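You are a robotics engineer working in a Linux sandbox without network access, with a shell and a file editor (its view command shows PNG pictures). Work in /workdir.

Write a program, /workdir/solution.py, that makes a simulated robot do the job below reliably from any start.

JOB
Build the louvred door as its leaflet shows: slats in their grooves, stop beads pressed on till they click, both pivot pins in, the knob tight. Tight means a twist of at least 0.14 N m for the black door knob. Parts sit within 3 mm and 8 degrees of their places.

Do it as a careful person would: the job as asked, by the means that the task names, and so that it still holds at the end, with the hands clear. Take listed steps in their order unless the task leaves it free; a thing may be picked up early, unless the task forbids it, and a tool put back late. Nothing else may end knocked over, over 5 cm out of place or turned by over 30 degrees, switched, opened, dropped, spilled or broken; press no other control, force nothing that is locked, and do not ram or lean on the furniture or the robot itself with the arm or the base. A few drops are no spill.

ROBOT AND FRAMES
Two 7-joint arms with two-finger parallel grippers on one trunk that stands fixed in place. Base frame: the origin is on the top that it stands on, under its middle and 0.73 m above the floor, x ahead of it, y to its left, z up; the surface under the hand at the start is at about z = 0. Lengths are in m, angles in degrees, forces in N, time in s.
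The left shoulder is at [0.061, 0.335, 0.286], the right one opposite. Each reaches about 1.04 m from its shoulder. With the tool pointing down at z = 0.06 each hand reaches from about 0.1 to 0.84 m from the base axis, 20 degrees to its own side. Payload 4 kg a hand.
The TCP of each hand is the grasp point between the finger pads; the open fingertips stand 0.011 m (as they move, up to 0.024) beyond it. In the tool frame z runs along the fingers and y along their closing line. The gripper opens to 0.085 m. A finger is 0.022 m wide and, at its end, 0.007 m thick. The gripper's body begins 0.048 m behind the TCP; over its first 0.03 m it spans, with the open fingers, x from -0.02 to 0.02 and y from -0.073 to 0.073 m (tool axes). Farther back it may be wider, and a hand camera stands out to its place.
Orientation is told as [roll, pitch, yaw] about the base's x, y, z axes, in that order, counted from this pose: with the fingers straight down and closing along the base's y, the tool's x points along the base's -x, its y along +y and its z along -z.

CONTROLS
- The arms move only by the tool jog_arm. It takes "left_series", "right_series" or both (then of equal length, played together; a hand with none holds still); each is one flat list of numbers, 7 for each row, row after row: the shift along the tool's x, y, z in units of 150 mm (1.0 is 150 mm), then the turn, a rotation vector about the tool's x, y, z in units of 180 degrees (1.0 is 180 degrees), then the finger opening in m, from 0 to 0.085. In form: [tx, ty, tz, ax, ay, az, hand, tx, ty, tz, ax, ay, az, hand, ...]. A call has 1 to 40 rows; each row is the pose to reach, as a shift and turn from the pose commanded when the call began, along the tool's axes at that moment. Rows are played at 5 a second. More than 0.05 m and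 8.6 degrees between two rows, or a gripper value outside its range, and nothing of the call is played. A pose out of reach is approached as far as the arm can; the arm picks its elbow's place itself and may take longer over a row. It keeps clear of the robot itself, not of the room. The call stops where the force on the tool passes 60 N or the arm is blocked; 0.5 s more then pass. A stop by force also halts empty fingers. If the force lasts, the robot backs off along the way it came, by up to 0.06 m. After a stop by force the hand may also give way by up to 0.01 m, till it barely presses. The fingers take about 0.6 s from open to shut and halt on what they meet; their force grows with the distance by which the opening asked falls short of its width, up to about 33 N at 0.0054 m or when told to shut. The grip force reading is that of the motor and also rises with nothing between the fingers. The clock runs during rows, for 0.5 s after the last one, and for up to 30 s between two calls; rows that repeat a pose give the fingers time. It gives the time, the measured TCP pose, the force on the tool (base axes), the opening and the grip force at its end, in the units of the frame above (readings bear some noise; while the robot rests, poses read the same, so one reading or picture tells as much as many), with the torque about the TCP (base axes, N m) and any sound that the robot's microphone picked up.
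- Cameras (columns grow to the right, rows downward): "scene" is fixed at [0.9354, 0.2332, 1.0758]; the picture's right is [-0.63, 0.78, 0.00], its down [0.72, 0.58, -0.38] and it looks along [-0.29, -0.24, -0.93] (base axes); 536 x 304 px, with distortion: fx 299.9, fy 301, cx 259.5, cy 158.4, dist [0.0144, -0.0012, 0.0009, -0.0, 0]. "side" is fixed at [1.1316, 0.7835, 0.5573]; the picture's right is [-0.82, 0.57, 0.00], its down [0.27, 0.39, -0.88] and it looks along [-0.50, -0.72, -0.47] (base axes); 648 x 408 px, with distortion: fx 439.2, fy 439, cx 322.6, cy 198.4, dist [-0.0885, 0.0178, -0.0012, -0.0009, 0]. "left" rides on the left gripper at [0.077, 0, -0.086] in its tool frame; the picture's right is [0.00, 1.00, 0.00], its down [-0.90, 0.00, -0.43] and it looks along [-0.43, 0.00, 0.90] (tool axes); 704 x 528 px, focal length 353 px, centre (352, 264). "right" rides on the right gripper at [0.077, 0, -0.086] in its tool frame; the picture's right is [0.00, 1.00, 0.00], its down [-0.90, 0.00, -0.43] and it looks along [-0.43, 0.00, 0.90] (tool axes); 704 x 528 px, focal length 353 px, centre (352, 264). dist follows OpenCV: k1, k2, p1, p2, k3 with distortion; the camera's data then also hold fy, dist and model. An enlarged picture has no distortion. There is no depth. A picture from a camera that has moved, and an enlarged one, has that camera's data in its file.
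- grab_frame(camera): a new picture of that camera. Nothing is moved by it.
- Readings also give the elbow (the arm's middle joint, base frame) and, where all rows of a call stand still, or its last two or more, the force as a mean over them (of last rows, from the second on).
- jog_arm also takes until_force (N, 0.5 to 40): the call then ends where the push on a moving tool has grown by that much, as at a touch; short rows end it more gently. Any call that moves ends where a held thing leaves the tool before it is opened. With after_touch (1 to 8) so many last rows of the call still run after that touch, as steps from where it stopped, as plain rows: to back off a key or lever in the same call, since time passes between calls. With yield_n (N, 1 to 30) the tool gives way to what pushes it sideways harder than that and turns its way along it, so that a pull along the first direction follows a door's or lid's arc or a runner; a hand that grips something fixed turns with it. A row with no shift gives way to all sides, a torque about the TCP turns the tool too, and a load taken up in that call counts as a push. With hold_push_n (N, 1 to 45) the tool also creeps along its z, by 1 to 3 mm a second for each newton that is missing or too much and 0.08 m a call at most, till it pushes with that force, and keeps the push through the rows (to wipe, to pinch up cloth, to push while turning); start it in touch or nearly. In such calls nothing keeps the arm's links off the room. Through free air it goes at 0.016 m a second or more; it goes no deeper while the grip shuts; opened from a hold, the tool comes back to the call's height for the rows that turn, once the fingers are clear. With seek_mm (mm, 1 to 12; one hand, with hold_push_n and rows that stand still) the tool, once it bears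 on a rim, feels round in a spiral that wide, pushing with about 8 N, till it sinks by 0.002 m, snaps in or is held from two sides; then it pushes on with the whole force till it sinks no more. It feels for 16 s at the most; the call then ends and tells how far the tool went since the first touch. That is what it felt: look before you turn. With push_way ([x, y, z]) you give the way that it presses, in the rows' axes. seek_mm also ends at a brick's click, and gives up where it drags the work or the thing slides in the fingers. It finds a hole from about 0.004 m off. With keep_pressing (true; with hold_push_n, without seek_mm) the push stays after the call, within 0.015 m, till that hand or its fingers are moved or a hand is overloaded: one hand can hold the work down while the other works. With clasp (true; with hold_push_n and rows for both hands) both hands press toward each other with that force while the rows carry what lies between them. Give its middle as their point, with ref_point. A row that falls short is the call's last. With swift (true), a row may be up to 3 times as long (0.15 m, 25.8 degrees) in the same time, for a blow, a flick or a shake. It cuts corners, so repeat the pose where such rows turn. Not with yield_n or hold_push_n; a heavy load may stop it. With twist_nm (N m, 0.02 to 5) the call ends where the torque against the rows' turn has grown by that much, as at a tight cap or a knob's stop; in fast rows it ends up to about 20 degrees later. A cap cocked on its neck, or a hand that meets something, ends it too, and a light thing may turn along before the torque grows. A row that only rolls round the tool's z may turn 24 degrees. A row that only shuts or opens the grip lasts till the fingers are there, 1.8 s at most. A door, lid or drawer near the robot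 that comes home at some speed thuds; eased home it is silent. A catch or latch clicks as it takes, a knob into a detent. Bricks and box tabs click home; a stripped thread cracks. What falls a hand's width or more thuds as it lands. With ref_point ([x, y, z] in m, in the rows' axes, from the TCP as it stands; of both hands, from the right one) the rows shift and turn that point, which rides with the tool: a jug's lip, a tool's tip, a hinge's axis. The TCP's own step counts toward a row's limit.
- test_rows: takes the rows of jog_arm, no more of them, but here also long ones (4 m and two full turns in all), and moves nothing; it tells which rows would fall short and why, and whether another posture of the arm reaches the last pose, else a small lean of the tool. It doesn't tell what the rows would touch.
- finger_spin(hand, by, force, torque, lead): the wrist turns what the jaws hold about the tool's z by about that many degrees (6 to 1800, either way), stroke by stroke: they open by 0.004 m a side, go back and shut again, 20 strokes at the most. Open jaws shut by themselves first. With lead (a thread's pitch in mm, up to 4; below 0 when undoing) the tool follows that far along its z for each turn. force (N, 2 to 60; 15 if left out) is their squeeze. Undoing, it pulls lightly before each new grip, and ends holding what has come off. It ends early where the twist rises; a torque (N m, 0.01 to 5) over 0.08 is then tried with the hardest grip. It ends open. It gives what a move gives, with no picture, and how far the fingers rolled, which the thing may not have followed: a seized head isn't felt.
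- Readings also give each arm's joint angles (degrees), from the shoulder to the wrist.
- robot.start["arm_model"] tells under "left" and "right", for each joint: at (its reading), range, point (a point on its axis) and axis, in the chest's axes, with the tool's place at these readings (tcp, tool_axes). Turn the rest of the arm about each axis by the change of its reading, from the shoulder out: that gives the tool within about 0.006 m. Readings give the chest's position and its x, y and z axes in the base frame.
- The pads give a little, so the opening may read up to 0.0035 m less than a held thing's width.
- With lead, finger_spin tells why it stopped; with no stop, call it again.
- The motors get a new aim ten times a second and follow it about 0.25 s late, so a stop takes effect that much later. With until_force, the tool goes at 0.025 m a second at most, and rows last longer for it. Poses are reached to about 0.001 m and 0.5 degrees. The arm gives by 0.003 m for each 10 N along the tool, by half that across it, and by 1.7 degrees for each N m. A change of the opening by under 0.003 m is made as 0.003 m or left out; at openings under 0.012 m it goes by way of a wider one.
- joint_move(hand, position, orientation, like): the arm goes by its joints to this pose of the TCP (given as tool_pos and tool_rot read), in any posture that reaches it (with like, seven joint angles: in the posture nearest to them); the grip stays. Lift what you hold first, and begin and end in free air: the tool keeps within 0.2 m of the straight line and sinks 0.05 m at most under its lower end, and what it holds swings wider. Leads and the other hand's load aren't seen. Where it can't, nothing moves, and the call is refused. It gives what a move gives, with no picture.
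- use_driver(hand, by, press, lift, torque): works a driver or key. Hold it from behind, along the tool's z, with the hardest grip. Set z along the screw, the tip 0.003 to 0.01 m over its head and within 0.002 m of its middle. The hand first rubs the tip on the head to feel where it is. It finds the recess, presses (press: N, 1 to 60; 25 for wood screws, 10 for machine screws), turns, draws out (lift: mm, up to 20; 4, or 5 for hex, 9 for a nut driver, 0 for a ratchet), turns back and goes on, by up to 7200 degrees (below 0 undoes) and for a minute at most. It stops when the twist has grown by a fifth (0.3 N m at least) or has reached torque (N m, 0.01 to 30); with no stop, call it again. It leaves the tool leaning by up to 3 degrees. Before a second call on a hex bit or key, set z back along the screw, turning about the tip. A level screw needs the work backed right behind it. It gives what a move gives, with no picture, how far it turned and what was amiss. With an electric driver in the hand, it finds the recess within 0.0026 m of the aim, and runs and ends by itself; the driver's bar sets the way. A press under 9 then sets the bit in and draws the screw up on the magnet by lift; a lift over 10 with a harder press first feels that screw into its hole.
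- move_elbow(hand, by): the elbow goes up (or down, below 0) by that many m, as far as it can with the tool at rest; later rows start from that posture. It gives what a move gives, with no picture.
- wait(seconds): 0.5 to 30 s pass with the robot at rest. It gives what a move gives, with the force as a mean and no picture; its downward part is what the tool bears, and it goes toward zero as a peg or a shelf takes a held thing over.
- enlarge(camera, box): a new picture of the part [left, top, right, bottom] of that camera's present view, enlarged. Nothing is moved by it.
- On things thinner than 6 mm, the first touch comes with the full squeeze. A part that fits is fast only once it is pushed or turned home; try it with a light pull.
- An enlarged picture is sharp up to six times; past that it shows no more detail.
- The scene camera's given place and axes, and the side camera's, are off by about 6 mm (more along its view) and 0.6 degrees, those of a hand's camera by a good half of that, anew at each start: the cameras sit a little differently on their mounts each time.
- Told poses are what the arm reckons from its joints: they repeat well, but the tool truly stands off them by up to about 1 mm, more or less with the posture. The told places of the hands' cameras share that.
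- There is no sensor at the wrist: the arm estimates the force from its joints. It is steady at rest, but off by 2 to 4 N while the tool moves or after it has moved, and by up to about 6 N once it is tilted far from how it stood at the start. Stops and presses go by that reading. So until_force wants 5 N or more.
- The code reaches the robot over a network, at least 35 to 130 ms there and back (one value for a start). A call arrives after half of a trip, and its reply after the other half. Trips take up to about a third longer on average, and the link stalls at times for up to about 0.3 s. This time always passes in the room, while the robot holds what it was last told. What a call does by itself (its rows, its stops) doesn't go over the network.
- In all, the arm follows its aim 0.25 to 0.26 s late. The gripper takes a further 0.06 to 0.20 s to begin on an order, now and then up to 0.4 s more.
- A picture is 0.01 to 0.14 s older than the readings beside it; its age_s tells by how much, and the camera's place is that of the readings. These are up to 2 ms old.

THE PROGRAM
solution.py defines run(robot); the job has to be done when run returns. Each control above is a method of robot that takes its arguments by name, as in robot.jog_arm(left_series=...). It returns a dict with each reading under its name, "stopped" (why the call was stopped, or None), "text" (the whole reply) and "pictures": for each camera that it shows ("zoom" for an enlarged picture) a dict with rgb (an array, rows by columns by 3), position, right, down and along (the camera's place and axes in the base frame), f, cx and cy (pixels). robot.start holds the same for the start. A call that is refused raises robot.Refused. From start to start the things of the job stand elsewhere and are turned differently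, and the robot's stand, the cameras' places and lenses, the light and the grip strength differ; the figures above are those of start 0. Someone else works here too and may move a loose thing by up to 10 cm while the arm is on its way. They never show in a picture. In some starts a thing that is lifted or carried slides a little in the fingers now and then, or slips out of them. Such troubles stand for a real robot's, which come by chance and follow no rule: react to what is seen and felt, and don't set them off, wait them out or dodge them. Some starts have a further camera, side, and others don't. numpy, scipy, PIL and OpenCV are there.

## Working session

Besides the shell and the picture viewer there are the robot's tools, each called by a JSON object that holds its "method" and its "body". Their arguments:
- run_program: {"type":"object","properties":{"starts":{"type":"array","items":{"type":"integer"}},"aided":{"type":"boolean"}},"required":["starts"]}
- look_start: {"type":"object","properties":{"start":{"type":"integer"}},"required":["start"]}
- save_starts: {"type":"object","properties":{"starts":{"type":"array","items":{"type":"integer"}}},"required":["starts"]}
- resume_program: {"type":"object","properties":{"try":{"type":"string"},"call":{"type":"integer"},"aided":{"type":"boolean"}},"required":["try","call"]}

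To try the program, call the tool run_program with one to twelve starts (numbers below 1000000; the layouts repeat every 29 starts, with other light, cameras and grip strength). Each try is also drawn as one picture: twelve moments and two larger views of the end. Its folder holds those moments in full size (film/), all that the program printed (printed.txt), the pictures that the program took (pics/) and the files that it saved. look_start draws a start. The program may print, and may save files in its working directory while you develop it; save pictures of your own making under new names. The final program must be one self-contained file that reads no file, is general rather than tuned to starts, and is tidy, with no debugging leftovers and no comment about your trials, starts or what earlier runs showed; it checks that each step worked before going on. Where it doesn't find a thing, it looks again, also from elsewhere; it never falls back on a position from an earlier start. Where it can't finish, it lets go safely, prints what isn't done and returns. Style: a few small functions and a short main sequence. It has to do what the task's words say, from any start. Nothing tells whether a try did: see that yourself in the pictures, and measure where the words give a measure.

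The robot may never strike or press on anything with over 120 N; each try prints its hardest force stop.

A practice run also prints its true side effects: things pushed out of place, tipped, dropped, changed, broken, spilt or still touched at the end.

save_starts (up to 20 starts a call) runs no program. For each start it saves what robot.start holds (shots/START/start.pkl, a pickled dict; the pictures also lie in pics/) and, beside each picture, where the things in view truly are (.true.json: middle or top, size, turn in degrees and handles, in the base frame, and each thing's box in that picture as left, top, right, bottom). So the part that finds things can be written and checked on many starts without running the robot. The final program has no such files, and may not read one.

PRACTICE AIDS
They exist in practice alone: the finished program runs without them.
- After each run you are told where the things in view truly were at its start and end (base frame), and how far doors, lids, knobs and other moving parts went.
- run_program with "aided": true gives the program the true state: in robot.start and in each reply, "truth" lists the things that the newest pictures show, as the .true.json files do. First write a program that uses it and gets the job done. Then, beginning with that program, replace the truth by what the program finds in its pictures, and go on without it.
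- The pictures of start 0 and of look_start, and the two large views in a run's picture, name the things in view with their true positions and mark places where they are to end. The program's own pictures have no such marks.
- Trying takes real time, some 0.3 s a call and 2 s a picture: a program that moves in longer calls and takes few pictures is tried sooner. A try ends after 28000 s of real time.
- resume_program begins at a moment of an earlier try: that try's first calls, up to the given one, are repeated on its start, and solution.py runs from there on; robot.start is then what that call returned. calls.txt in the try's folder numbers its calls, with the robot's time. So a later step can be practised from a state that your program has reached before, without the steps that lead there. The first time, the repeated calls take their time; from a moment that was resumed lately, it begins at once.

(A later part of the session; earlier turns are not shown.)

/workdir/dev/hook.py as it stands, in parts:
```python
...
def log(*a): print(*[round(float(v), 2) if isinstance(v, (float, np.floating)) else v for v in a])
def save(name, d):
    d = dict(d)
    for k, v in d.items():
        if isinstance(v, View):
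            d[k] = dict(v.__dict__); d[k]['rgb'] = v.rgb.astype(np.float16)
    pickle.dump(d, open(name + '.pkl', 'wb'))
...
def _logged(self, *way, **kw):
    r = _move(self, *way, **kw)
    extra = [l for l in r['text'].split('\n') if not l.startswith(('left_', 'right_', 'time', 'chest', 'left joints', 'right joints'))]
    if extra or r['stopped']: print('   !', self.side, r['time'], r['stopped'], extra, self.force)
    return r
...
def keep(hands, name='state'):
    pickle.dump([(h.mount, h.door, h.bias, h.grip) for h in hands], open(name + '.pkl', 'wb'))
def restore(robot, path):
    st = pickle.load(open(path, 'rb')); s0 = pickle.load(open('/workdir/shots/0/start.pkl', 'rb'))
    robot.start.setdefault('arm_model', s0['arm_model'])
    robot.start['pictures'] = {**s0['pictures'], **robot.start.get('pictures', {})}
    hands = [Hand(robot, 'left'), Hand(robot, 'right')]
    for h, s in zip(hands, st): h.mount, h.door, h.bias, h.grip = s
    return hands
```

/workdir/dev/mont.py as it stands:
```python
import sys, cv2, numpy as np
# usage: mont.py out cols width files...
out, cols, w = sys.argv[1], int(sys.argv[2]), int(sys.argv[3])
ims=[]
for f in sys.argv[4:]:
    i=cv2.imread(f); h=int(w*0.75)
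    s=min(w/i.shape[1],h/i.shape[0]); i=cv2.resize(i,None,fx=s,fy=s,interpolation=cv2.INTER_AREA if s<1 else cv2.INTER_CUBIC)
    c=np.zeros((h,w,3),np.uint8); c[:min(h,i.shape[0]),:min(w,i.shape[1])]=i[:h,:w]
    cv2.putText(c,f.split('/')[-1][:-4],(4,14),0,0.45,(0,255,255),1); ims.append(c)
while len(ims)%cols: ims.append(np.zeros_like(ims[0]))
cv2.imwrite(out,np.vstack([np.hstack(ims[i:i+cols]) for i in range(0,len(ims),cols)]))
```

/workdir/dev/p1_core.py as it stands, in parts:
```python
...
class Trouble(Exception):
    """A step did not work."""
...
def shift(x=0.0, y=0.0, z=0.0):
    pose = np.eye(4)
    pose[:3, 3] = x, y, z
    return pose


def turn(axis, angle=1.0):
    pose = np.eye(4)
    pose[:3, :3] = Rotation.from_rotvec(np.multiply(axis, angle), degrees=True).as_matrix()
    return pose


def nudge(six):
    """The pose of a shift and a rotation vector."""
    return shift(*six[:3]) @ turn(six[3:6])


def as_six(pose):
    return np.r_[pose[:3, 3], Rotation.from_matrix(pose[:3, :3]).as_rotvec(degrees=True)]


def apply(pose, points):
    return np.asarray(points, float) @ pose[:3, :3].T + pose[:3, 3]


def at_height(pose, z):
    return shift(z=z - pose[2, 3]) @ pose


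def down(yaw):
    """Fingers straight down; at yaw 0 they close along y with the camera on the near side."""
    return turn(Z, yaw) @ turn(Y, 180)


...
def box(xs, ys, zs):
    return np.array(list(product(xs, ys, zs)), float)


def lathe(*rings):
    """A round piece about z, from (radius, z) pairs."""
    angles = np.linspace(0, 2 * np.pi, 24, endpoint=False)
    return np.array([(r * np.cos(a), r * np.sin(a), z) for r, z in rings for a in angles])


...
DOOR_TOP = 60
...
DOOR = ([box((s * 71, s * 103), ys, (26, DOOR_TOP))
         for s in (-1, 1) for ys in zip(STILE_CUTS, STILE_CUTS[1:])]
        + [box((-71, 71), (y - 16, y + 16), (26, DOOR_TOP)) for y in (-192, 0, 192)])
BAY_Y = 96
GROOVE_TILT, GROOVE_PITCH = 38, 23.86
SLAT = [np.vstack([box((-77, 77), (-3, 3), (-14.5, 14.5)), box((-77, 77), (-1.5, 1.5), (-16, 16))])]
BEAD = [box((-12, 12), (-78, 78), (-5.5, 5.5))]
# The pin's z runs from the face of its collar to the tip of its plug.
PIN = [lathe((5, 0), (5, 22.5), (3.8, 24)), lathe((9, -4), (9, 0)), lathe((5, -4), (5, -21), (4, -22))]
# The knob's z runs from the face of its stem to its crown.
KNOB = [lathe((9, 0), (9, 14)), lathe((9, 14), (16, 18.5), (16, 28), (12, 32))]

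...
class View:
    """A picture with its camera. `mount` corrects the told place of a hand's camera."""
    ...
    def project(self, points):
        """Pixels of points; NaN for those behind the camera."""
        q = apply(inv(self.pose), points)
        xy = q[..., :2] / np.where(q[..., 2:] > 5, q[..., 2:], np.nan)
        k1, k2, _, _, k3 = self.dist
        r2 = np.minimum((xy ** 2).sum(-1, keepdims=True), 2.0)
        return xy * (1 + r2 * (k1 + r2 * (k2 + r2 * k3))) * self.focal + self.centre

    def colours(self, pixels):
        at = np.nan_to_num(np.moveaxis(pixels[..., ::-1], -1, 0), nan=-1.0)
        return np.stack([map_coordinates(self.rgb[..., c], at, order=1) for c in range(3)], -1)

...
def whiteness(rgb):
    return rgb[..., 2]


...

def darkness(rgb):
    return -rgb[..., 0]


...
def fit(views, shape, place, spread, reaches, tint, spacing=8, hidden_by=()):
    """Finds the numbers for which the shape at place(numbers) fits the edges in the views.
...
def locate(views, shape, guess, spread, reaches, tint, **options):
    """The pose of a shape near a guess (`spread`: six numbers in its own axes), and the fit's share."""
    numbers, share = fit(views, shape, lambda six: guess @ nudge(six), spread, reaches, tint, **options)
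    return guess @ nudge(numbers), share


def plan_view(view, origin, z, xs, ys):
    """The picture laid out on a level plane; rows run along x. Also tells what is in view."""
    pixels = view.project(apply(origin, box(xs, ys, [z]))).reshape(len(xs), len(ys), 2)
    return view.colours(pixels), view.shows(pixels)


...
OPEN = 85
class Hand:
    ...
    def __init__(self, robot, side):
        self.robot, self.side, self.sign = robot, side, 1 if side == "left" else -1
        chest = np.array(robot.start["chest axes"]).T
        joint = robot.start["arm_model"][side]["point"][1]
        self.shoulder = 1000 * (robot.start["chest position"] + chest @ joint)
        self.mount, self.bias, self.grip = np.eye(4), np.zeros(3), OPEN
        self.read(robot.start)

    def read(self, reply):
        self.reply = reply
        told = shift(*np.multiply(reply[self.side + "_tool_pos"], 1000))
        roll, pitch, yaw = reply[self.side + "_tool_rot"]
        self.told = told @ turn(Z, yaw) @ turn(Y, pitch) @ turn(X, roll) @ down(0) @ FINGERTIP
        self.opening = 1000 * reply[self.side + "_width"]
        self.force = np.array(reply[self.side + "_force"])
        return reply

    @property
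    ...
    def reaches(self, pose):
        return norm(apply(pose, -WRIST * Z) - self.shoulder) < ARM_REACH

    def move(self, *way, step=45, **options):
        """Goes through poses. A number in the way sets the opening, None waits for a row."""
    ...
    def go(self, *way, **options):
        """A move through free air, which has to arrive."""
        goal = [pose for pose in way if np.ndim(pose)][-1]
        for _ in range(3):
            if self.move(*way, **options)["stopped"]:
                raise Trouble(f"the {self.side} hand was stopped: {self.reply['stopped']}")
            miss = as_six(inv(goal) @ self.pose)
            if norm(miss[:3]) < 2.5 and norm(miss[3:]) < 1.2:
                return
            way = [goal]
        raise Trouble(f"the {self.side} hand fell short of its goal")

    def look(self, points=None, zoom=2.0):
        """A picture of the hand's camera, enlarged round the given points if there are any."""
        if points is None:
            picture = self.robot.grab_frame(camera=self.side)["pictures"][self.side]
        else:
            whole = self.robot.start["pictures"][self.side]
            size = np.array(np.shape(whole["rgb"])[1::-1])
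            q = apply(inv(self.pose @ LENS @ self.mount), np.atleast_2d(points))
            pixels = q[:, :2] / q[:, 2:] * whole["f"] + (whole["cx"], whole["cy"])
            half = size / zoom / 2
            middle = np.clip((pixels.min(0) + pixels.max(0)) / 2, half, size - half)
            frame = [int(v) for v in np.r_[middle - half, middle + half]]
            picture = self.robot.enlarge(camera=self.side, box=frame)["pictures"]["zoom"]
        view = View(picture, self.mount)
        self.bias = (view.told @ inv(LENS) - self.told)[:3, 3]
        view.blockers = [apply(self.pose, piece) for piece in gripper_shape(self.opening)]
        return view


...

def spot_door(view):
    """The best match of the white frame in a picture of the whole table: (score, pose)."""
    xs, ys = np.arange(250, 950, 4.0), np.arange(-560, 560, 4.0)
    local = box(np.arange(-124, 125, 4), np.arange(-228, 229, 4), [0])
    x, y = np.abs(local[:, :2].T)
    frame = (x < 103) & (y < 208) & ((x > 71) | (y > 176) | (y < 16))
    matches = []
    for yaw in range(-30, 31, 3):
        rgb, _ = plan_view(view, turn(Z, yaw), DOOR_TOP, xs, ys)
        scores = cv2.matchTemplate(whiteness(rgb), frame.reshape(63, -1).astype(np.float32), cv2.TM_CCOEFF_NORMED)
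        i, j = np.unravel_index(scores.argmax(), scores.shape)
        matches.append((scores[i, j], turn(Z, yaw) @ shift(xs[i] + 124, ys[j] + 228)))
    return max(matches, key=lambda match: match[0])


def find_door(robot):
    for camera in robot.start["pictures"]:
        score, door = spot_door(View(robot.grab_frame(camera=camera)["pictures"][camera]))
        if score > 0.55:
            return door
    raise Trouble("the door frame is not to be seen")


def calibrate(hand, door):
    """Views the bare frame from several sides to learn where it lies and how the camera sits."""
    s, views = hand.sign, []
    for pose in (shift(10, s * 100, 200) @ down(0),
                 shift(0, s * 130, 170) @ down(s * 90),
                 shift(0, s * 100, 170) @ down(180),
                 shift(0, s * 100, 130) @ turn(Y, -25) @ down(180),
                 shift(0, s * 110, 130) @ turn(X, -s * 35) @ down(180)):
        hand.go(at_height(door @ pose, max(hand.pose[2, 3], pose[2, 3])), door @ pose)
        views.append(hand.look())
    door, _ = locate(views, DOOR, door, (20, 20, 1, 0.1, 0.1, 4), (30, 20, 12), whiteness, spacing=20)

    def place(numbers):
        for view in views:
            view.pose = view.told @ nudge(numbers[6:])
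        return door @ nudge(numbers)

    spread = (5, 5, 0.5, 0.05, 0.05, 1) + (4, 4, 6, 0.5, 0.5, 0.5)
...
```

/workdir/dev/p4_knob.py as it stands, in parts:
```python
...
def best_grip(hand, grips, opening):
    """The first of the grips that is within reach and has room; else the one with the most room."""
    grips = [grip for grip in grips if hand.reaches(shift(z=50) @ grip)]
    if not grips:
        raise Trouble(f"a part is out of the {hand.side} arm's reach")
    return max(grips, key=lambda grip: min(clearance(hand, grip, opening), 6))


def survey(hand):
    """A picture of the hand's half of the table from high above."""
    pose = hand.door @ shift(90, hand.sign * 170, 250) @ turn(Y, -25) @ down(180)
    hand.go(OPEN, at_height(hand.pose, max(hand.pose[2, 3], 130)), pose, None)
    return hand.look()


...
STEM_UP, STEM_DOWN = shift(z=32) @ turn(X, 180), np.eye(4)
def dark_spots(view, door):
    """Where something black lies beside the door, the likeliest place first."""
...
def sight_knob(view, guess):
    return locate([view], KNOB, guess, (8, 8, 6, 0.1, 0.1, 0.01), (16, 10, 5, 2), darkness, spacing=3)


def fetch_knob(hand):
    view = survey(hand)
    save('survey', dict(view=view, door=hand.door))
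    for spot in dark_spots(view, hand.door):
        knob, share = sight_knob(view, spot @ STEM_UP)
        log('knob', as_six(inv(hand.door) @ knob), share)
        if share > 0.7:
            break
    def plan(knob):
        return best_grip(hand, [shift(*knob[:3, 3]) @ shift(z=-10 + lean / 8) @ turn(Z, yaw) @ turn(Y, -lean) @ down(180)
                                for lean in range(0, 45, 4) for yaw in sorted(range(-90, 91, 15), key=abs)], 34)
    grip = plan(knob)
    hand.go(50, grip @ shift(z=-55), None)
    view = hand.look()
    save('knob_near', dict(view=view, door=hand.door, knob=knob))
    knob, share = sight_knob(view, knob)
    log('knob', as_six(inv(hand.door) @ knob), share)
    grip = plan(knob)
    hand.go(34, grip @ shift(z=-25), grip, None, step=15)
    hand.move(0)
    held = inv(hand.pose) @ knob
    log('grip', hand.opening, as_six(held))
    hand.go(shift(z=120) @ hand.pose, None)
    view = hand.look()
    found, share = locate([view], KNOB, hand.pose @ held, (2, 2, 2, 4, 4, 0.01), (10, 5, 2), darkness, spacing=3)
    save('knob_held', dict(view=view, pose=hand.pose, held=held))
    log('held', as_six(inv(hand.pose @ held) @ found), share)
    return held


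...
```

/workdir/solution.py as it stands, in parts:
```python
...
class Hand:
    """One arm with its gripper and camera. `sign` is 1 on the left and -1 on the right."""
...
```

```bash
cd /workdir; python - <<'E'
import re
s=open('dev/p1_core.py').read()
s=s.replace('''BEAD = [box((-12, 12), (-78, 78), (-5.5, 5.5))]
''','''BEAD = [box((-12, 12), (-78, 78), (-5.5, 5.5))]
# The two pegs under a bead, in the axes of that bead when it is home.
PEGS = [lathe((2.5, -5.5), (2.5, 2), (1.6, 3.5)) + y * Y for y in (-55, 55)]
STUD = [lathe((3, DOOR_TOP), (3, 70.5), (2, 72))]
''')
s=s.replace('''def darkness(rgb):''','''def woodiness(rgb):
    return 2 * (rgb[..., 0] - rgb[..., 2])


def darkness(rgb):''')
s=s.replace('''        self.mount, self.bias, self.grip = np.eye(4), np.zeros(3), OPEN
''','''        self.mount, self.bias, self.grip, self.heard = np.eye(4), np.zeros(3), OPEN, ""
''')
s=s.replace('''        self.force = np.array(reply[self.side + "_force"])
''','''        self.force = np.array(reply[self.side + "_force"])
        self.heard += " ".join(line for line in reply.get("text", "").splitlines() if line.startswith("heard"))
''')
s=s.replace('''            if self.move(*way, **options)["stopped"]:''','''            if self.move(*way, None, **options)["stopped"]:''')
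s=s.replace('''    def look(self, points=None''','''    def press(self, way, force, **options):
        """Creeps along a direction until it pushes with this force."""
        way = self.pose[:3, :3].T @ way
        return self.move(None, None, None, hold_push_n=force, push_way=way.tolist(), **options)

    def risen(self, z):
        return at_height(self.pose, max(self.pose[2, 3], z))

    def look(self, points=None''')
i=s.index('def spot_door')
s=s[:i]+'''def spot_door(view):
    """The best match of the white frame in a picture of the table: (score, pose)."""
    xs, ys = np.arange(250, 950, 4.0), np.arange(-560, 560, 4.0)
    x, y = np.abs(np.meshgrid(np.arange(-124, 125, 4), np.arange(-228, 229, 4), indexing="ij"))
    frame = np.float32((x < 103) & (y < 208) & ((x > 71) | (y > 176) | (y < 16)))
    matches = []
    for yaw in range(-30, 31, 3):
        rgb, seen = plan_view(view, turn(Z, yaw), DOOR_TOP, xs, ys)
        scores = cv2.matchTemplate(whiteness(rgb), frame, cv2.TM_CCOEFF_NORMED)
        scores *= cv2.matchTemplate(np.float32(seen), frame / frame.sum(), cv2.TM_CCORR) > 0.7
        i, j = np.unravel_index(scores.argmax(), scores.shape)
        matches.append((scores[i, j], turn(Z, yaw) @ shift(xs[i] + 124, ys[j] + 228)))
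    return max(matches, key=lambda match: match[0])


def find_door(robot, hands):
    """Roughly where the door lies: by the scene camera or else by a hand's camera from above."""
    for hand in hands:
        hand.go(shift(450, hand.sign * 450, 320) @ down(0))
    score, door = spot_door(View(robot.grab_frame(camera="scene")["pictures"]["scene"]))
    for hand in hands:
        if score < 0.55:
            aside = hand.pose
            hand.go(shift(480, hand.sign * 60, 380) @ turn(Y, 10) @ down(0))
            score, door = spot_door(hand.look())
            hand.go(aside)
    if score < 0.55:
        raise Trouble("the door frame is not to be seen")
    return door


def leaning(hand, pose, headroom=45):
    """The pose, leant back about the door's length by as much as the arm's reach needs."""
    for lean in range(0, 45, 2):
        leant = shift(*pose[:3, 3]) @ turn(hand.door[:3, 1], -lean) @ shift(*-pose[:3, 3]) @ pose
        if hand.reaches(shift(z=headroom) @ leant):
            return leant
    raise Trouble(f"a place is out of the {hand.side} arm's reach")


def calibrate(hand, door):
    """Views the bare frame from several sides to learn where it lies and how the camera sits."""
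    s, views, hand.door = hand.sign, [], door
    for pose in (shift(-10, s * 40, 190) @ down(0),
                 shift(0, s * 150, 170) @ down(s * 90),
                 shift(20, s * 220, 170) @ down(180),
                 shift(0, s * 20, 130) @ turn(Y, -25) @ down(180),
                 shift(0, s * 110, 130) @ turn(X, -s * 35) @ down(180)):
        pose = leaning(hand, door @ pose, 0)
        hand.go(at_height(pose, 190), pose, None)
        views.append(hand.look())
    save('calib_' + hand.side, {str(i): v for i, v in enumerate(views)} | dict(door=door))
    door, _ = locate(views, DOOR, door, (20, 20, 1, 0.1, 0.1, 4), (30, 20, 12), whiteness, spacing=20)

    def place(numbers):
        for view in views:
            view.pose = view.told @ nudge(numbers[6:])
        return at_height(door, 0) @ nudge(numbers)

    spread = (5, 5, 0.3, 0.03, 0.03, 1) + (4, 4, 6, 0.5, 0.5, 0.5)
    numbers, share = fit(views, DOOR, place, spread, (12, 6, 3, 2), whiteness, spacing=12)
    if share < 0.5:
        raise Trouble(f"the {hand.side} camera does not see the frame clearly")
    hand.mount, hand.door = nudge(numbers[6:]), place(numbers)
    log(hand.side, 'mount', numbers[6:], 'door', as_six(hand.door), share)


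def sight_door(hand, view, held=()):
    """The door's pose by a picture close to the work, where the arm's errors are the same."""
    hidden_by = [apply(hand.door, piece) for piece in hand.fitted] + list(held)
    door, share = locate([view], DOOR, hand.door, (1.5, 1.5, 0.4, 0.02, 0.02, 0.1), (6, 3, 2), whiteness,
                         hidden_by=hidden_by)
    log('door', as_six(inv(hand.door) @ door), share)
    return door if share > 0.4 else hand.door


def park(hand):
    hand.go(hand.risen(130), OPEN, hand.door @ shift(-40, hand.sign * 420, 220) @ down(180))
'''
open('dev/p1_core.py','w').write(s)
E
cat > dev/p2_slats.py <<'E'


# ---------------------------------------------------------------- slats

def rack_slot(sign, k):
    return shift(-30, sign * (256 + 30 * k), 28)


def groove(sign, k):
    """The pose of a slat that is home, in the door's axes."""
    return shift(0, sign * BAY_Y + (k - 2.5) * GROOVE_PITCH, 43.3) @ turn(X, -GROOVE_TILT)


def slat_grip(hand, home):
    """The hand in the slat's axes: clear of the stud, both ends in view, leaning as far as reach needs."""
    for lean in range(21, 45, 3):
        grip = shift(-7 - lean / 2, 0, 6 + lean / 8) @ turn(Y, -lean) @ down(180)
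        if hand.reaches(shift(z=22) @ hand.door @ home @ shift(z=46) @ grip):
            return grip
    raise Trouble("a groove is out of reach")


def slat_ends(view, slat):
    """How far each end of the slat's top edge is seen beyond its place, along the slat."""
    xs, offsets = np.arange(-20, 20, 0.25), []
    for end in (-1, 1):
        pixels = view.project(apply(slat, box(end * (77 + xs), (-0.8, 0, 0.8), [16]))).reshape(-1, 3, 2)
        rgb = view.colours(pixels).mean(1)
        steps = np.abs(rgb[4:] - rgb[:-4]).mean(1)
        first = np.argmax(np.r_[steps[:-5] > 5, True])
        offsets.append(end * xs[2 + first + steps[first:first + 6].argmax()])
    return np.array(offsets)


def fit_slat(hand, k):
    home = groove(hand.sign, k)
    grip = slat_grip(hand, home)
    slat = hand.door @ rack_slot(hand.sign, k)
    hand.go(hand.risen(105), 20, slat @ shift(z=72) @ grip, slat @ shift(z=35) @ grip)
    view = hand.look()
    found, share = locate([view], SLAT, slat, (3, 1, 0.3, 1, 0.05, 0.5), (12, 6, 2), whiteness, spacing=4)
    log('rack', k, as_six(inv(slat) @ found), share, slat_ends(view, found))
    save(f'rack_{hand.side}{k}', dict(view=view, slat=slat, door=hand.door))
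    if share < 0.6:
        raise Trouble("slat not in rack")
    slat = found
    hand.go(slat @ grip, step=12)
    hand.move(0)
    held = inv(hand.pose) @ slat
    view = hand.look()
    log('grip', hand.opening, as_six(inv(grip) @ inv(held)), slat_ends(view, slat))
    save(f'grip_{hand.side}{k}', dict(view=view, pose=hand.pose, held=held))
    ready = hand.door @ home @ shift(1, 0, 46) @ turn(Y, -3) @ inv(held)
    hand.go(slat @ shift(z=72) @ grip, shift(z=22) @ ready, ready)
    view = hand.look()
    door = sight_door(hand, view, [apply(hand.pose @ held, SLAT[0])])
    log('ready', hand.opening, slat_ends(view, hand.pose @ held))
    save(f'ready_{hand.side}{k}', dict(view=view, pose=hand.pose, held=held, door=hand.door, k=k))
    if hand.opening < 3:
        raise Trouble("slat lost")
    lowest = min(apply(inv(held), [(-11, 0, 0), (11, 0, 0)])[:, 2])
    last = (31.6 if k == 5 else 27.6) - lowest
    way = [door @ home @ shift(dx, 0, lift) @ turn(Y, -tilt) @ inv(held)
           for dx, lift, tilt in ((1, 37.5, 3), (-2, 36.5, 3), (-2, 31.5, 1.5), (0, last, 0))]
    hand.move(way[0], None, way[1], None, way[2], way[3], None, step=3, until_force=25)
    view = hand.look()
    log('in', as_six(inv(way[3]) @ hand.pose), hand.force, slat_ends(view, hand.pose @ held))
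    save(f'in_{hand.side}{k}', dict(view=view, pose=hand.pose, held=held, door=hand.door, k=k))
    hand.move(11, None, None)
    hand.go(door @ home @ shift(z=50) @ grip, door @ home @ turn(X, 22) @ shift(z=70) @ grip)
    view = hand.look()
    found, share = locate([view], SLAT, door @ home, (0.3, 0.3, 3, 0.3, 2, 0.1), (8, 4, 2), whiteness, spacing=4,
                          hidden_by=[apply(door, piece) for piece in hand.fitted])
    log('home', as_six(inv(door @ home) @ found), share)
    save(f'out_{hand.side}{k}', dict(view=view, pose=hand.pose, door=door, k=k))
    hand.fitted.append(apply(home, SLAT[0]))
E
cat > dev/p3_beads.py <<'E'


# ---------------------------------------------------------------- stop beads

def fit_bead(hand, y, x):
    s = hand.sign
    bead = hand.door @ shift(180, s * y, 24.5)
    grip = leaning(hand, bead @ shift(z=-3.5) @ down(s * 90), 60)
    held = inv(grip) @ bead
    home = hand.door @ shift(x, s * BAY_Y, 65.5)
    hand.go(hand.risen(110), 50, home @ shift(z=40) @ inv(held), home @ shift(z=25) @ inv(held))
    view = hand.look()
    found, share = locate([view], PEGS, home, (2, 2, 0.4, 0.02, 0.02, 0.3), (8, 4, 2), woodiness, spacing=2)
    log('pegs', as_six(inv(home) @ found), share)
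    save(f'pegs_{hand.side}{y}', dict(view=view, pose=hand.pose, home=home))
    sight_door(hand, view)
    home = found
    hand.go(hand.risen(105), shift(z=60) @ grip)
    view = hand.look()
    found, share = locate([view], BEAD, bead, (3, 3, 0.3, 0.05, 0.05, 1), (10, 5, 2), greenness, spacing=5)
    log('bead', as_six(inv(bead) @ found), share, as_six(held))
    if share < 0.6:
        raise Trouble("bead not on rack")
    grip = found @ inv(held)
    hand.go(38, shift(z=20) @ grip, grip, step=20)
    hand.move(0)
    held = inv(hand.pose) @ found
    log('grip', hand.opening)
    hand.go(shift(z=65) @ grip, home @ shift(z=25) @ inv(held), home @ shift(z=16) @ inv(held))
    view = hand.look()
    found, share = locate([view], BEAD, hand.pose @ held, (2, 3, 3, 4, 6, 0.5), (16, 8, 4, 2), greenness, spacing=5)
    log('held', as_six(inv(hand.pose @ held) @ found), share, hand.opening)
    save(f'bead_{hand.side}{y}', dict(view=view, pose=hand.pose, held=held, door=hand.door))
    if hand.opening < 15:
        raise Trouble("bead lost")
    held = inv(hand.pose) @ found
    hand.go(home @ shift(z=11) @ inv(held), step=3)
    log('above', as_six(inv(home) @ hand.pose @ held), hand.force)
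    hand.heard = ""
    hand.press(-Z, 25, seek_mm=3)
    log('sought', as_six(inv(home) @ hand.pose @ held), hand.force, hand.heard)
    hand.move(36, None)
    hand.go(shift(z=30) @ hand.pose)
    view = hand.look()
    found, share = locate([view], BEAD, home, (1, 1, 3, 3, 3, 0.5), (12, 6, 2), greenness, spacing=5)
    log('lies', as_six(inv(home) @ found), share)
    save(f'lies_{hand.side}{y}', dict(view=view, pose=hand.pose, home=home))
    if "snap" not in hand.heard:
        press = leaning(hand, home @ shift(z=5.5) @ down(s * 90))
        hand.go(0, None, None, shift(z=12) @ press)
        hand.press(-Z, 45)
        log('press', as_six(inv(press) @ hand.pose), hand.force, hand.heard)
        hand.go(50, shift(z=30) @ press)
        found, share = locate([hand.look()], BEAD, home, (1, 1, 3, 3, 3, 0.5), (12, 6, 2), greenness, spacing=5)
        log('lies', as_six(inv(home) @ found), share)
    hand.fitted.append(apply(shift(x, s * BAY_Y, 65.5), BEAD[0]))


# ---------------------------------------------------------------- pivot pins

def fit_pin(hand):
    s = hand.sign
    pin = hand.door @ shift(106, s * 335, 28.5) @ turn(X, s * 90)
    upright = turn(X, -s * 90)
    grip = upright @ shift(0, s * 3.5, -6) @ down(s * 90)
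    hand.go(hand.risen(110), 36, at_height(pin @ grip, 110), shift(z=35) @ pin @ grip)
    view = hand.look()
    found, share = locate([view], PIN[:2], pin, (2, 0.5, 3, 0.3, 2, 0.01), (10, 5, 2), whiteness, spacing=3)
    log('pin', as_six(inv(pin) @ found), share)
    save(f'pin0_{hand.side}', dict(view=view, pose=hand.pose, pin=pin, door=hand.door))
    if share < 0.6:
        raise Trouble("pin not in cradle")
    pin = found
    hand.go(pin @ grip, step=12)
    hand.move(0)
    held = inv(hand.pose) @ pin
    log('grip', hand.opening)
    hole = shift(90.5, s * 208, 43) @ turn(X, s * 90)
    hand.go(shift(z=20) @ pin @ grip, hand.door @ hole @ shift(z=-40) @ inv(held))
    view = hand.look()
    home = sight_door(hand, view) @ hole
    found, share = locate([view], PIN[:1], hand.pose @ held, (0.5, 3, 3, 5, 3, 0.01), (10, 5, 2), whiteness, spacing=3)
    log('held', as_six(inv(hand.pose @ held) @ found), share, hand.opening)
    save(f'pin1_{hand.side}', dict(view=view, pose=hand.pose, held=held, door=hand.door))
    if hand.opening < 8:
        raise Trouble("pin lost")
    hand.go(home @ shift(z=-27) @ inv(held), step=5)
    hand.move(home @ shift(z=-10) @ inv(held), step=2, until_force=15)
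    log('in', as_six(inv(home) @ hand.pose @ held), hand.force)
    hand.move(30, None)
    hand.go(shift(z=25) @ hand.pose)
    view = hand.look()
    save(f'pin2_{hand.side}', dict(view=view, pose=hand.pose, home=home))
    push = home @ upright @ shift(0, s * 33, -7) @ down(s * 90)
    start = shift(*home[:3, 2] * -22) @ push
    hand.go(shift(z=25) @ start, 0, None, None, start)
    hand.press(home[:3, 2], 35)
    log('pushed', as_six(inv(home) @ hand.pose), hand.force)
    hand.move(start)
    hand.go(shift(z=30) @ start, 60, shift(z=30) @ home @ upright @ shift(0, s * 60, 0) @ down(s * 90))
    view = hand.look()
    home = sight_door(hand, view) @ hole
    found, share = locate([view], PIN[1:], home, (0.5, 0.5, 4, 0.5, 0.5, 0.01), (10, 5, 2), None, spacing=3)
    log('home', as_six(inv(home) @ found), share)
    save(f'pin3_{hand.side}', dict(view=view, pose=hand.pose, home=home))
E
python - <<'E'
s=open('/workdir/dev/p4_knob.py').read()
i=s.index('def fetch_knob')
s=s[:i]+'''def fetch_knob(hand, knob):
    def plan(knob):
        return best_grip(hand, [shift(*knob[:3, 3]) @ shift(z=-10 + lean / 8) @ turn(Z, yaw) @ turn(Y, -lean) @ down(180)
                                for lean in range(0, 45, 4) for yaw in sorted(range(-90, 91, 15), key=abs)], 34)
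    grip = plan(knob)
    hand.go(50, at_height(grip @ shift(z=-55), 130), grip @ shift(z=-55))
    view = hand.look()
    save('knob_near', dict(view=view, door=hand.door, knob=knob))
    knob, share = sight_knob(view, knob)
    log('knob', as_six(inv(hand.door) @ knob), share)
    if share < 0.6:
        raise Trouble("knob moved")
    grip = knob @ inv(plan.__call__ and knob) @ plan(knob)
    hand.go(34, grip @ shift(z=-25), grip, step=15)
    hand.move(0)
    held = inv(hand.pose) @ knob
    log('grip', hand.opening, as_six(held))
    hand.go(hand.pose @ shift(z=-60), at_height(hand.pose @ shift(z=-60), 130))
    view = hand.look()
    found, share = locate([view], KNOB, hand.pose @ held, (2, 2, 2, 4, 4, 0.01), (10, 5, 2), darkness, spacing=3)
    save('knob_held', dict(view=view, pose=hand.pose, held=held))
    log('held', as_six(inv(hand.pose @ held) @ found), share, hand.opening)
    if hand.opening < 8:
        raise Trouble("knob lost")
    return held


def find_knob(hands):
    for hand in hands:
        view = survey(hand)
        save('survey_' + hand.side, dict(view=view, door=hand.door))
        park(hand)
        for spot in dark_spots(view, hand.door):
            knob, share = sight_knob(view, spot @ STEM_UP)
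            log('knob', as_six(inv(hand.door) @ knob), share)
            if share > 0.7:
                return knob
    raise Trouble("no knob")


def hand_over(giver, taker, held):
    s = giver.sign
    middle = shift(giver.door[0, 3] - 40, 0, 300)
    offer = middle @ turn(X, -s * 90) @ turn(Y, -np.degrees(np.arccos(min(held[2, 2], 1)))) @ down(180)
    take = offer @ held
    take = shift(*apply(take, 15 * Z)) @ turn(X, s * 90) @ down(-s * 90)
    taker.go(54, taker.risen(300), take @ shift(z=-120))
    giver.go(shift(0, s * 100, 250) @ at_height(middle, 0) @ down(180), offer)
    taker.go(take @ shift(z=-45), take, step=20)
    taker.move(0)
    log('taken', taker.opening, taker.force)
    knob = giver.pose @ held
    giver.move(40, None, None)
    held = inv(taker.pose) @ knob
    giver.go(shift(0, s * 60, 0) @ giver.pose, step=20)
    log('held', as_six(held))
    return held


def stand_knob(hand, held):
    place = hand.door @ shift(-30, hand.sign * 320, 12)
    grip = place @ shift(z=15) @ down(180)
    hand.go(at_height(grip, 200), shift(z=15) @ grip)
    view = hand.look()
    found, share = locate([view], KNOB, hand.pose @ held, (2, 2, 2, 4, 4, 0.01), (10, 5, 2), darkness, spacing=3)
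    save('knob_held2', dict(view=view, pose=hand.pose, held=held))
    log('held', as_six(inv(hand.pose @ held) @ found), share, hand.opening)
    hand.move(shift(z=-8) @ grip, step=3, until_force=6)
    log('down', as_six(inv(grip) @ hand.pose), hand.force)
    hand.move(44, None, None)
    hand.go(shift(z=45) @ grip)
    return place


def turn_knob_over(hands):
    knob = find_knob(hands)
    giver, taker = sorted(hands, key=lambda hand: norm(knob[:3, 3] - hand.shoulder))
    held = hand_over(giver, taker, fetch_knob(giver, knob))
    park(giver)
    knob = stand_knob(taker, held)
    park(taker)
    return taker, knob


def screw_knob(hand, knob):
    hand.go(hand.risen(130), 54, hand.door @ shift(0, 0, 120) @ down(180))
    view = hand.look()
    door = sight_door(hand, view)
    save('stud', dict(view=view, door=door, pose=hand.pose))
    stud, share = locate([view], STUD, door, (1, 1, 0.3, 0.01, 0.01, 0.01), (4, 2), None, spacing=2)
    log('stud', as_six(inv(door) @ stud), share)
    grip = shift(*knob[:3, 3]) @ shift(z=13) @ down(180)
    hand.go(at_height(grip, 120), shift(z=45) @ grip)
    view = hand.look()
    found, share = sight_knob(view, knob)
    save('knob_stood', dict(view=view, knob=knob))
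    log('stood', as_six(inv(knob) @ found), share)
    if share < 0.6:
        raise Trouble("knob moved")
    knob = found
    grip = shift(*knob[:3, 3]) @ shift(z=13) @ down(180)
    hand.go(44, shift(z=20) @ grip, grip, step=15)
    hand.move(0)
    held = inv(hand.pose) @ shift(*knob[:3, 3])
    log('grip', hand.opening, as_six(held))
    home = shift(*apply(door, DOOR_TOP * Z))
    hand.go(hand.risen(110), home @ shift(z=30) @ inv(held), home @ shift(z=22) @ inv(held))
    view = hand.look()
    save('knob_ready', dict(view=view, pose=hand.pose, held=held, door=door))
    found, share = locate([view], KNOB, hand.pose @ held, (2, 2, 2, 4, 4, 0.01), (10, 5, 2), darkness, spacing=3)
    log('held', as_six(inv(hand.pose @ held) @ found), share, hand.opening)
    if hand.opening < 20:
        raise Trouble("knob lost")
    held = inv(hand.pose) @ shift(*found[:3, 3])
    hand.go(home @ shift(z=15) @ inv(held), step=5)
    hand.press(-Z, 8, seek_mm=3)
    log('on', as_six(inv(home) @ hand.pose @ held), hand.force)
    hand.look()
    for n in range(5):
        r = hand.read(hand.robot.finger_spin(hand=hand.side, by=720, force=20, torque=0.25, lead=1.0))
        log([l for l in r['text'].splitlines() if not l.startswith(('left_', 'right_', 'chest'))])
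        log('spun', as_six(inv(home) @ hand.pose @ held), hand.force, r[hand.side + '_torque'])
        hand.look()
        if r['stopped']: break
    hand.go(50, None, shift(z=40) @ hand.pose)
    hand.look()
'''
s=s.replace("grip = knob @ inv(plan.__call__ and knob) @ plan(knob)","grip = plan(knob)")
s=s.replace("hand.go(OPEN, at_height(hand.pose, max(hand.pose[2, 3], 130)), pose, None)","hand.go(hand.risen(130), OPEN, pose)")
open('/workdir/dev/p4_knob.py','w').write(s)
s=open('/workdir/dev/hook.py').read()
s=s.replace("print('   !', self.side, r['time'], r['stopped'], extra, self.force)","print('   !', self.side, r['time'], extra, self.force)")
s=s.replace("[(h.mount, h.door, h.bias, h.grip) for h in hands]","[(h.mount, h.door, h.bias, h.grip) for h in hands]")
s=s.replace("    return hands\n","    hands[0].fitted = hands[1].fitted = []\n    return hands\n")
open('/workdir/dev/hook.py','w').write(s)
E
cat > dev/run_d.py <<'E'


def run(robot):
    left, right = hands = restore(robot, '/workdir/runs/007_start0/state.pkl')
    for s in (1, -1):
        left.fitted += [apply(groove(s, k), SLAT[0]) for k in range(6)] + [apply(shift(x, s * 96, 65.5), BEAD[0]) for x in (-83, 83)]
    screw_knob(right, right.door @ shift(-30, -320, 12))
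    park(right)
E
cat dev/p[1-9]_*.py dev/hook.py dev/run_d.py > solution.py; python -c "import solution"
```

```text
(no output)
```

{"method": "resume_program", "body": {"try": "009_start0", "call": 346}}

```text
start 0: the program ran to its end; ended at 692 s after 20 calls; force stops 0; side effects: none; picture: runs/010_start0/film.png
truly, at the start (base frame, m): white louvre slat middle [0.555, -0.196, 0.028], turned 180.0 degrees; white louvre slat middle [0.555, -0.226, 0.028], turned 180.0 degrees; white louvre slat middle [0.555, -0.256, 0.028], turned 180.0 degrees; white louvre slat middle [0.555, -0.286, 0.028], turned 180.0 degrees; white louvre slat middle [0.555, -0.316, 0.028], turned 180.0 degrees; white louvre slat middle [0.555, -0.346, 0.028], turned 180.0 degrees; white louvre slat middle [0.555, 0.316, 0.028], turned 180.0 degrees; white louvre slat middle [0.555, 0.346, 0.028], turned 180.0 degrees; white louvre slat middle [0.555, 0.376, 0.028], turned 180.0 degrees; white louvre slat middle [0.555, 0.406, 0.028], turned 180.0 degrees; white louvre slat middle [0.555, 0.436, 0.028], turned 180.0 degrees; white louvre slat middle [0.555, 0.466, 0.028], turned 180.0 degrees; pivot pin middle [0.691, -0.274, 0.029], turned 0.0 degrees; pivot pin middle [0.691, 0.394, 0.029], turned 180.0 degrees; green stop bead middle [0.765, -0.26, 0.025], turned 90.0 degrees; green stop bead middle [0.765, -0.065, 0.025], turned 90.0 degrees
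truly, at the end (base frame, m): white louvre slat middle [0.586, -0.098, 0.043], turned 90.0 degrees; white louvre slat middle [0.586, -0.074, 0.043], turned 90.0 degrees; white louvre slat middle [0.585, -0.05, 0.043], turned 90.0 degrees; white louvre slat middle [0.584, -0.026, 0.043], turned 90.0 degrees; white louvre slat middle [0.585, -0.002, 0.043], turned 90.0 degrees; white louvre slat middle [0.585, 0.022, 0.043], turned 90.0 degrees; white louvre slat middle [0.585, 0.094, 0.043], turned 90.0 degrees; white louvre slat middle [0.585, 0.118, 0.043], turned 90.0 degrees; white louvre slat middle [0.584, 0.142, 0.043], turned 90.0 degrees; white louvre slat middle [0.585, 0.166, 0.043], turned 90.0 degrees; white louvre slat middle [0.584, 0.19, 0.043], turned 90.0 degrees; white louvre slat middle [0.585, 0.214, 0.043], turned 90.0 degrees; pivot pin middle [0.675, -0.15, 0.043], turned -12.0 degrees; pivot pin middle [0.674, 0.266, 0.043], turned -166.0 degrees; green stop bead middle [0.668, -0.038, 0.066], turned 90.0 degrees; green stop bead middle [0.502, -0.04, 0.074], turned 90.0 degrees
door [-0.59  1.78 -0.13 -0.01 -0.    0.15] 0.96
stud [-0.23  0.27 -0.11 -0.    0.   -0.  ] 0.88
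stood [-1.6   0.08 -2.1  -0.01  0.04  0.  ] 0.93
grip 31.7 [  0.05   0.09  12.97 179.8   -0.    -0.  ]
held [-0.8  -0.15 -0.46 -0.15  0.73 -0.  ] 0.85 31.7
   ! right 494.6 ['the right tool went since the first touch: [-0.0011, -0.0022, -0.0046]', 'stopped in row 3 (right hand): it sank and bears again, or is held from two sides; the commanded pose is now the measured one'] [ 0.9 -0.3  0.9]
on [-1.48 -1.81  3.42 -0.1  -0.2  -0.3 ] [ 0.9 -0.3  0.9]
['time: 554.4', 'fingers rolled: 720.0', 'strokes: 6']
spun [-1.24 -2.1   2.18  0.3  -0.3  -0.5 ] [-1.1  0.6  0.7] [-0.17, -0.11, 0.12]
['time: 616.8', 'fingers rolled: 720.0', 'strokes: 6']
spun [-0.59 -0.69  0.41  0.6  -0.2  -0.5 ] [-0.5  0.2 -1.1] [0.03, 0.07, 0.17]
['time: 685.1', 'fingers rolled: 687.0', 'strokes: 7', 'stopped: the twist at the wrist rose to the torque asked for']
spun [-1.46 -1.02 -0.84  0.8  -0.5   0.3 ] [ 0.9  0.6 -1. ] [0.18, 0.1, -0.12]
```

```bash
cd /workdir
python dev/mont.py m.png 4 480 runs/010_start0/pics/*.png; tail -22 runs/010_start0/calls.txt
cat > dev/run_e.py <<'E'


def guarded(hand, step, *args):
    log('==', step.__name__, hand.side, [a for a in args if np.ndim(a) == 0 and not isinstance(a, Hand)], hand.reply['time'])
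    try:
        return step(*args)
    except Trouble as trouble:
        log('TROUBLE', trouble, hand.reply['time'])
        hand.look()
        survey(hand)
        hand.robot.grab_frame(camera='scene')


def run(robot):
    left, right = hands = Hand(robot, "left"), Hand(robot, "right")
    left.fitted = right.fitted = []
    door = find_door(robot, hands)
    log('coarse', as_six(door))
    for hand in (right, left):
        calibrate(hand, door)
        if hand is right: park(hand)
    keep(hands)
    for hand in hands:
        for k in range(6):
            guarded(hand, fit_slat, hand, k)
        park(hand)
    got = guarded(left, turn_knob_over, hands)
    for hand in hands:
        guarded(hand, fit_bead, hand, 125, -83)
        guarded(hand, fit_bead, hand, 320, 83)
        guarded(hand, park, hand)
    for hand in hands:
        guarded(hand, fit_pin, hand)
        guarded(hand, park, hand)
    if got:
        guarded(got[0], screw_knob, *got)
        park(got[0])
E
cat dev/p[1-9]_*.py dev/hook.py dev/run_e.py > solution.py; python -c "import solution"
```

```text
345 470.5 s jog_arm
346 470.6 s grab_frame
347 474.5 s jog_arm
348 474.5 s grab_frame
349 477.4 s jog_arm
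350 477.4 s grab_frame
351 479.4 s jog_arm
352 480.6 s jog_arm
353 483.6 s jog_arm
354 483.7 s grab_frame
355 484.9 s jog_arm
356 494.6 s jog_arm
357 494.6 s grab_frame
358 554.4 s finger_spin
359 554.5 s grab_frame
360 616.8 s finger_spin
361 616.9 s grab_frame
362 685.1 s finger_spin
363 685.2 s grab_frame
364 687.3 s jog_arm
365 687.4 s grab_frame
366 692.2 s jog_arm
```

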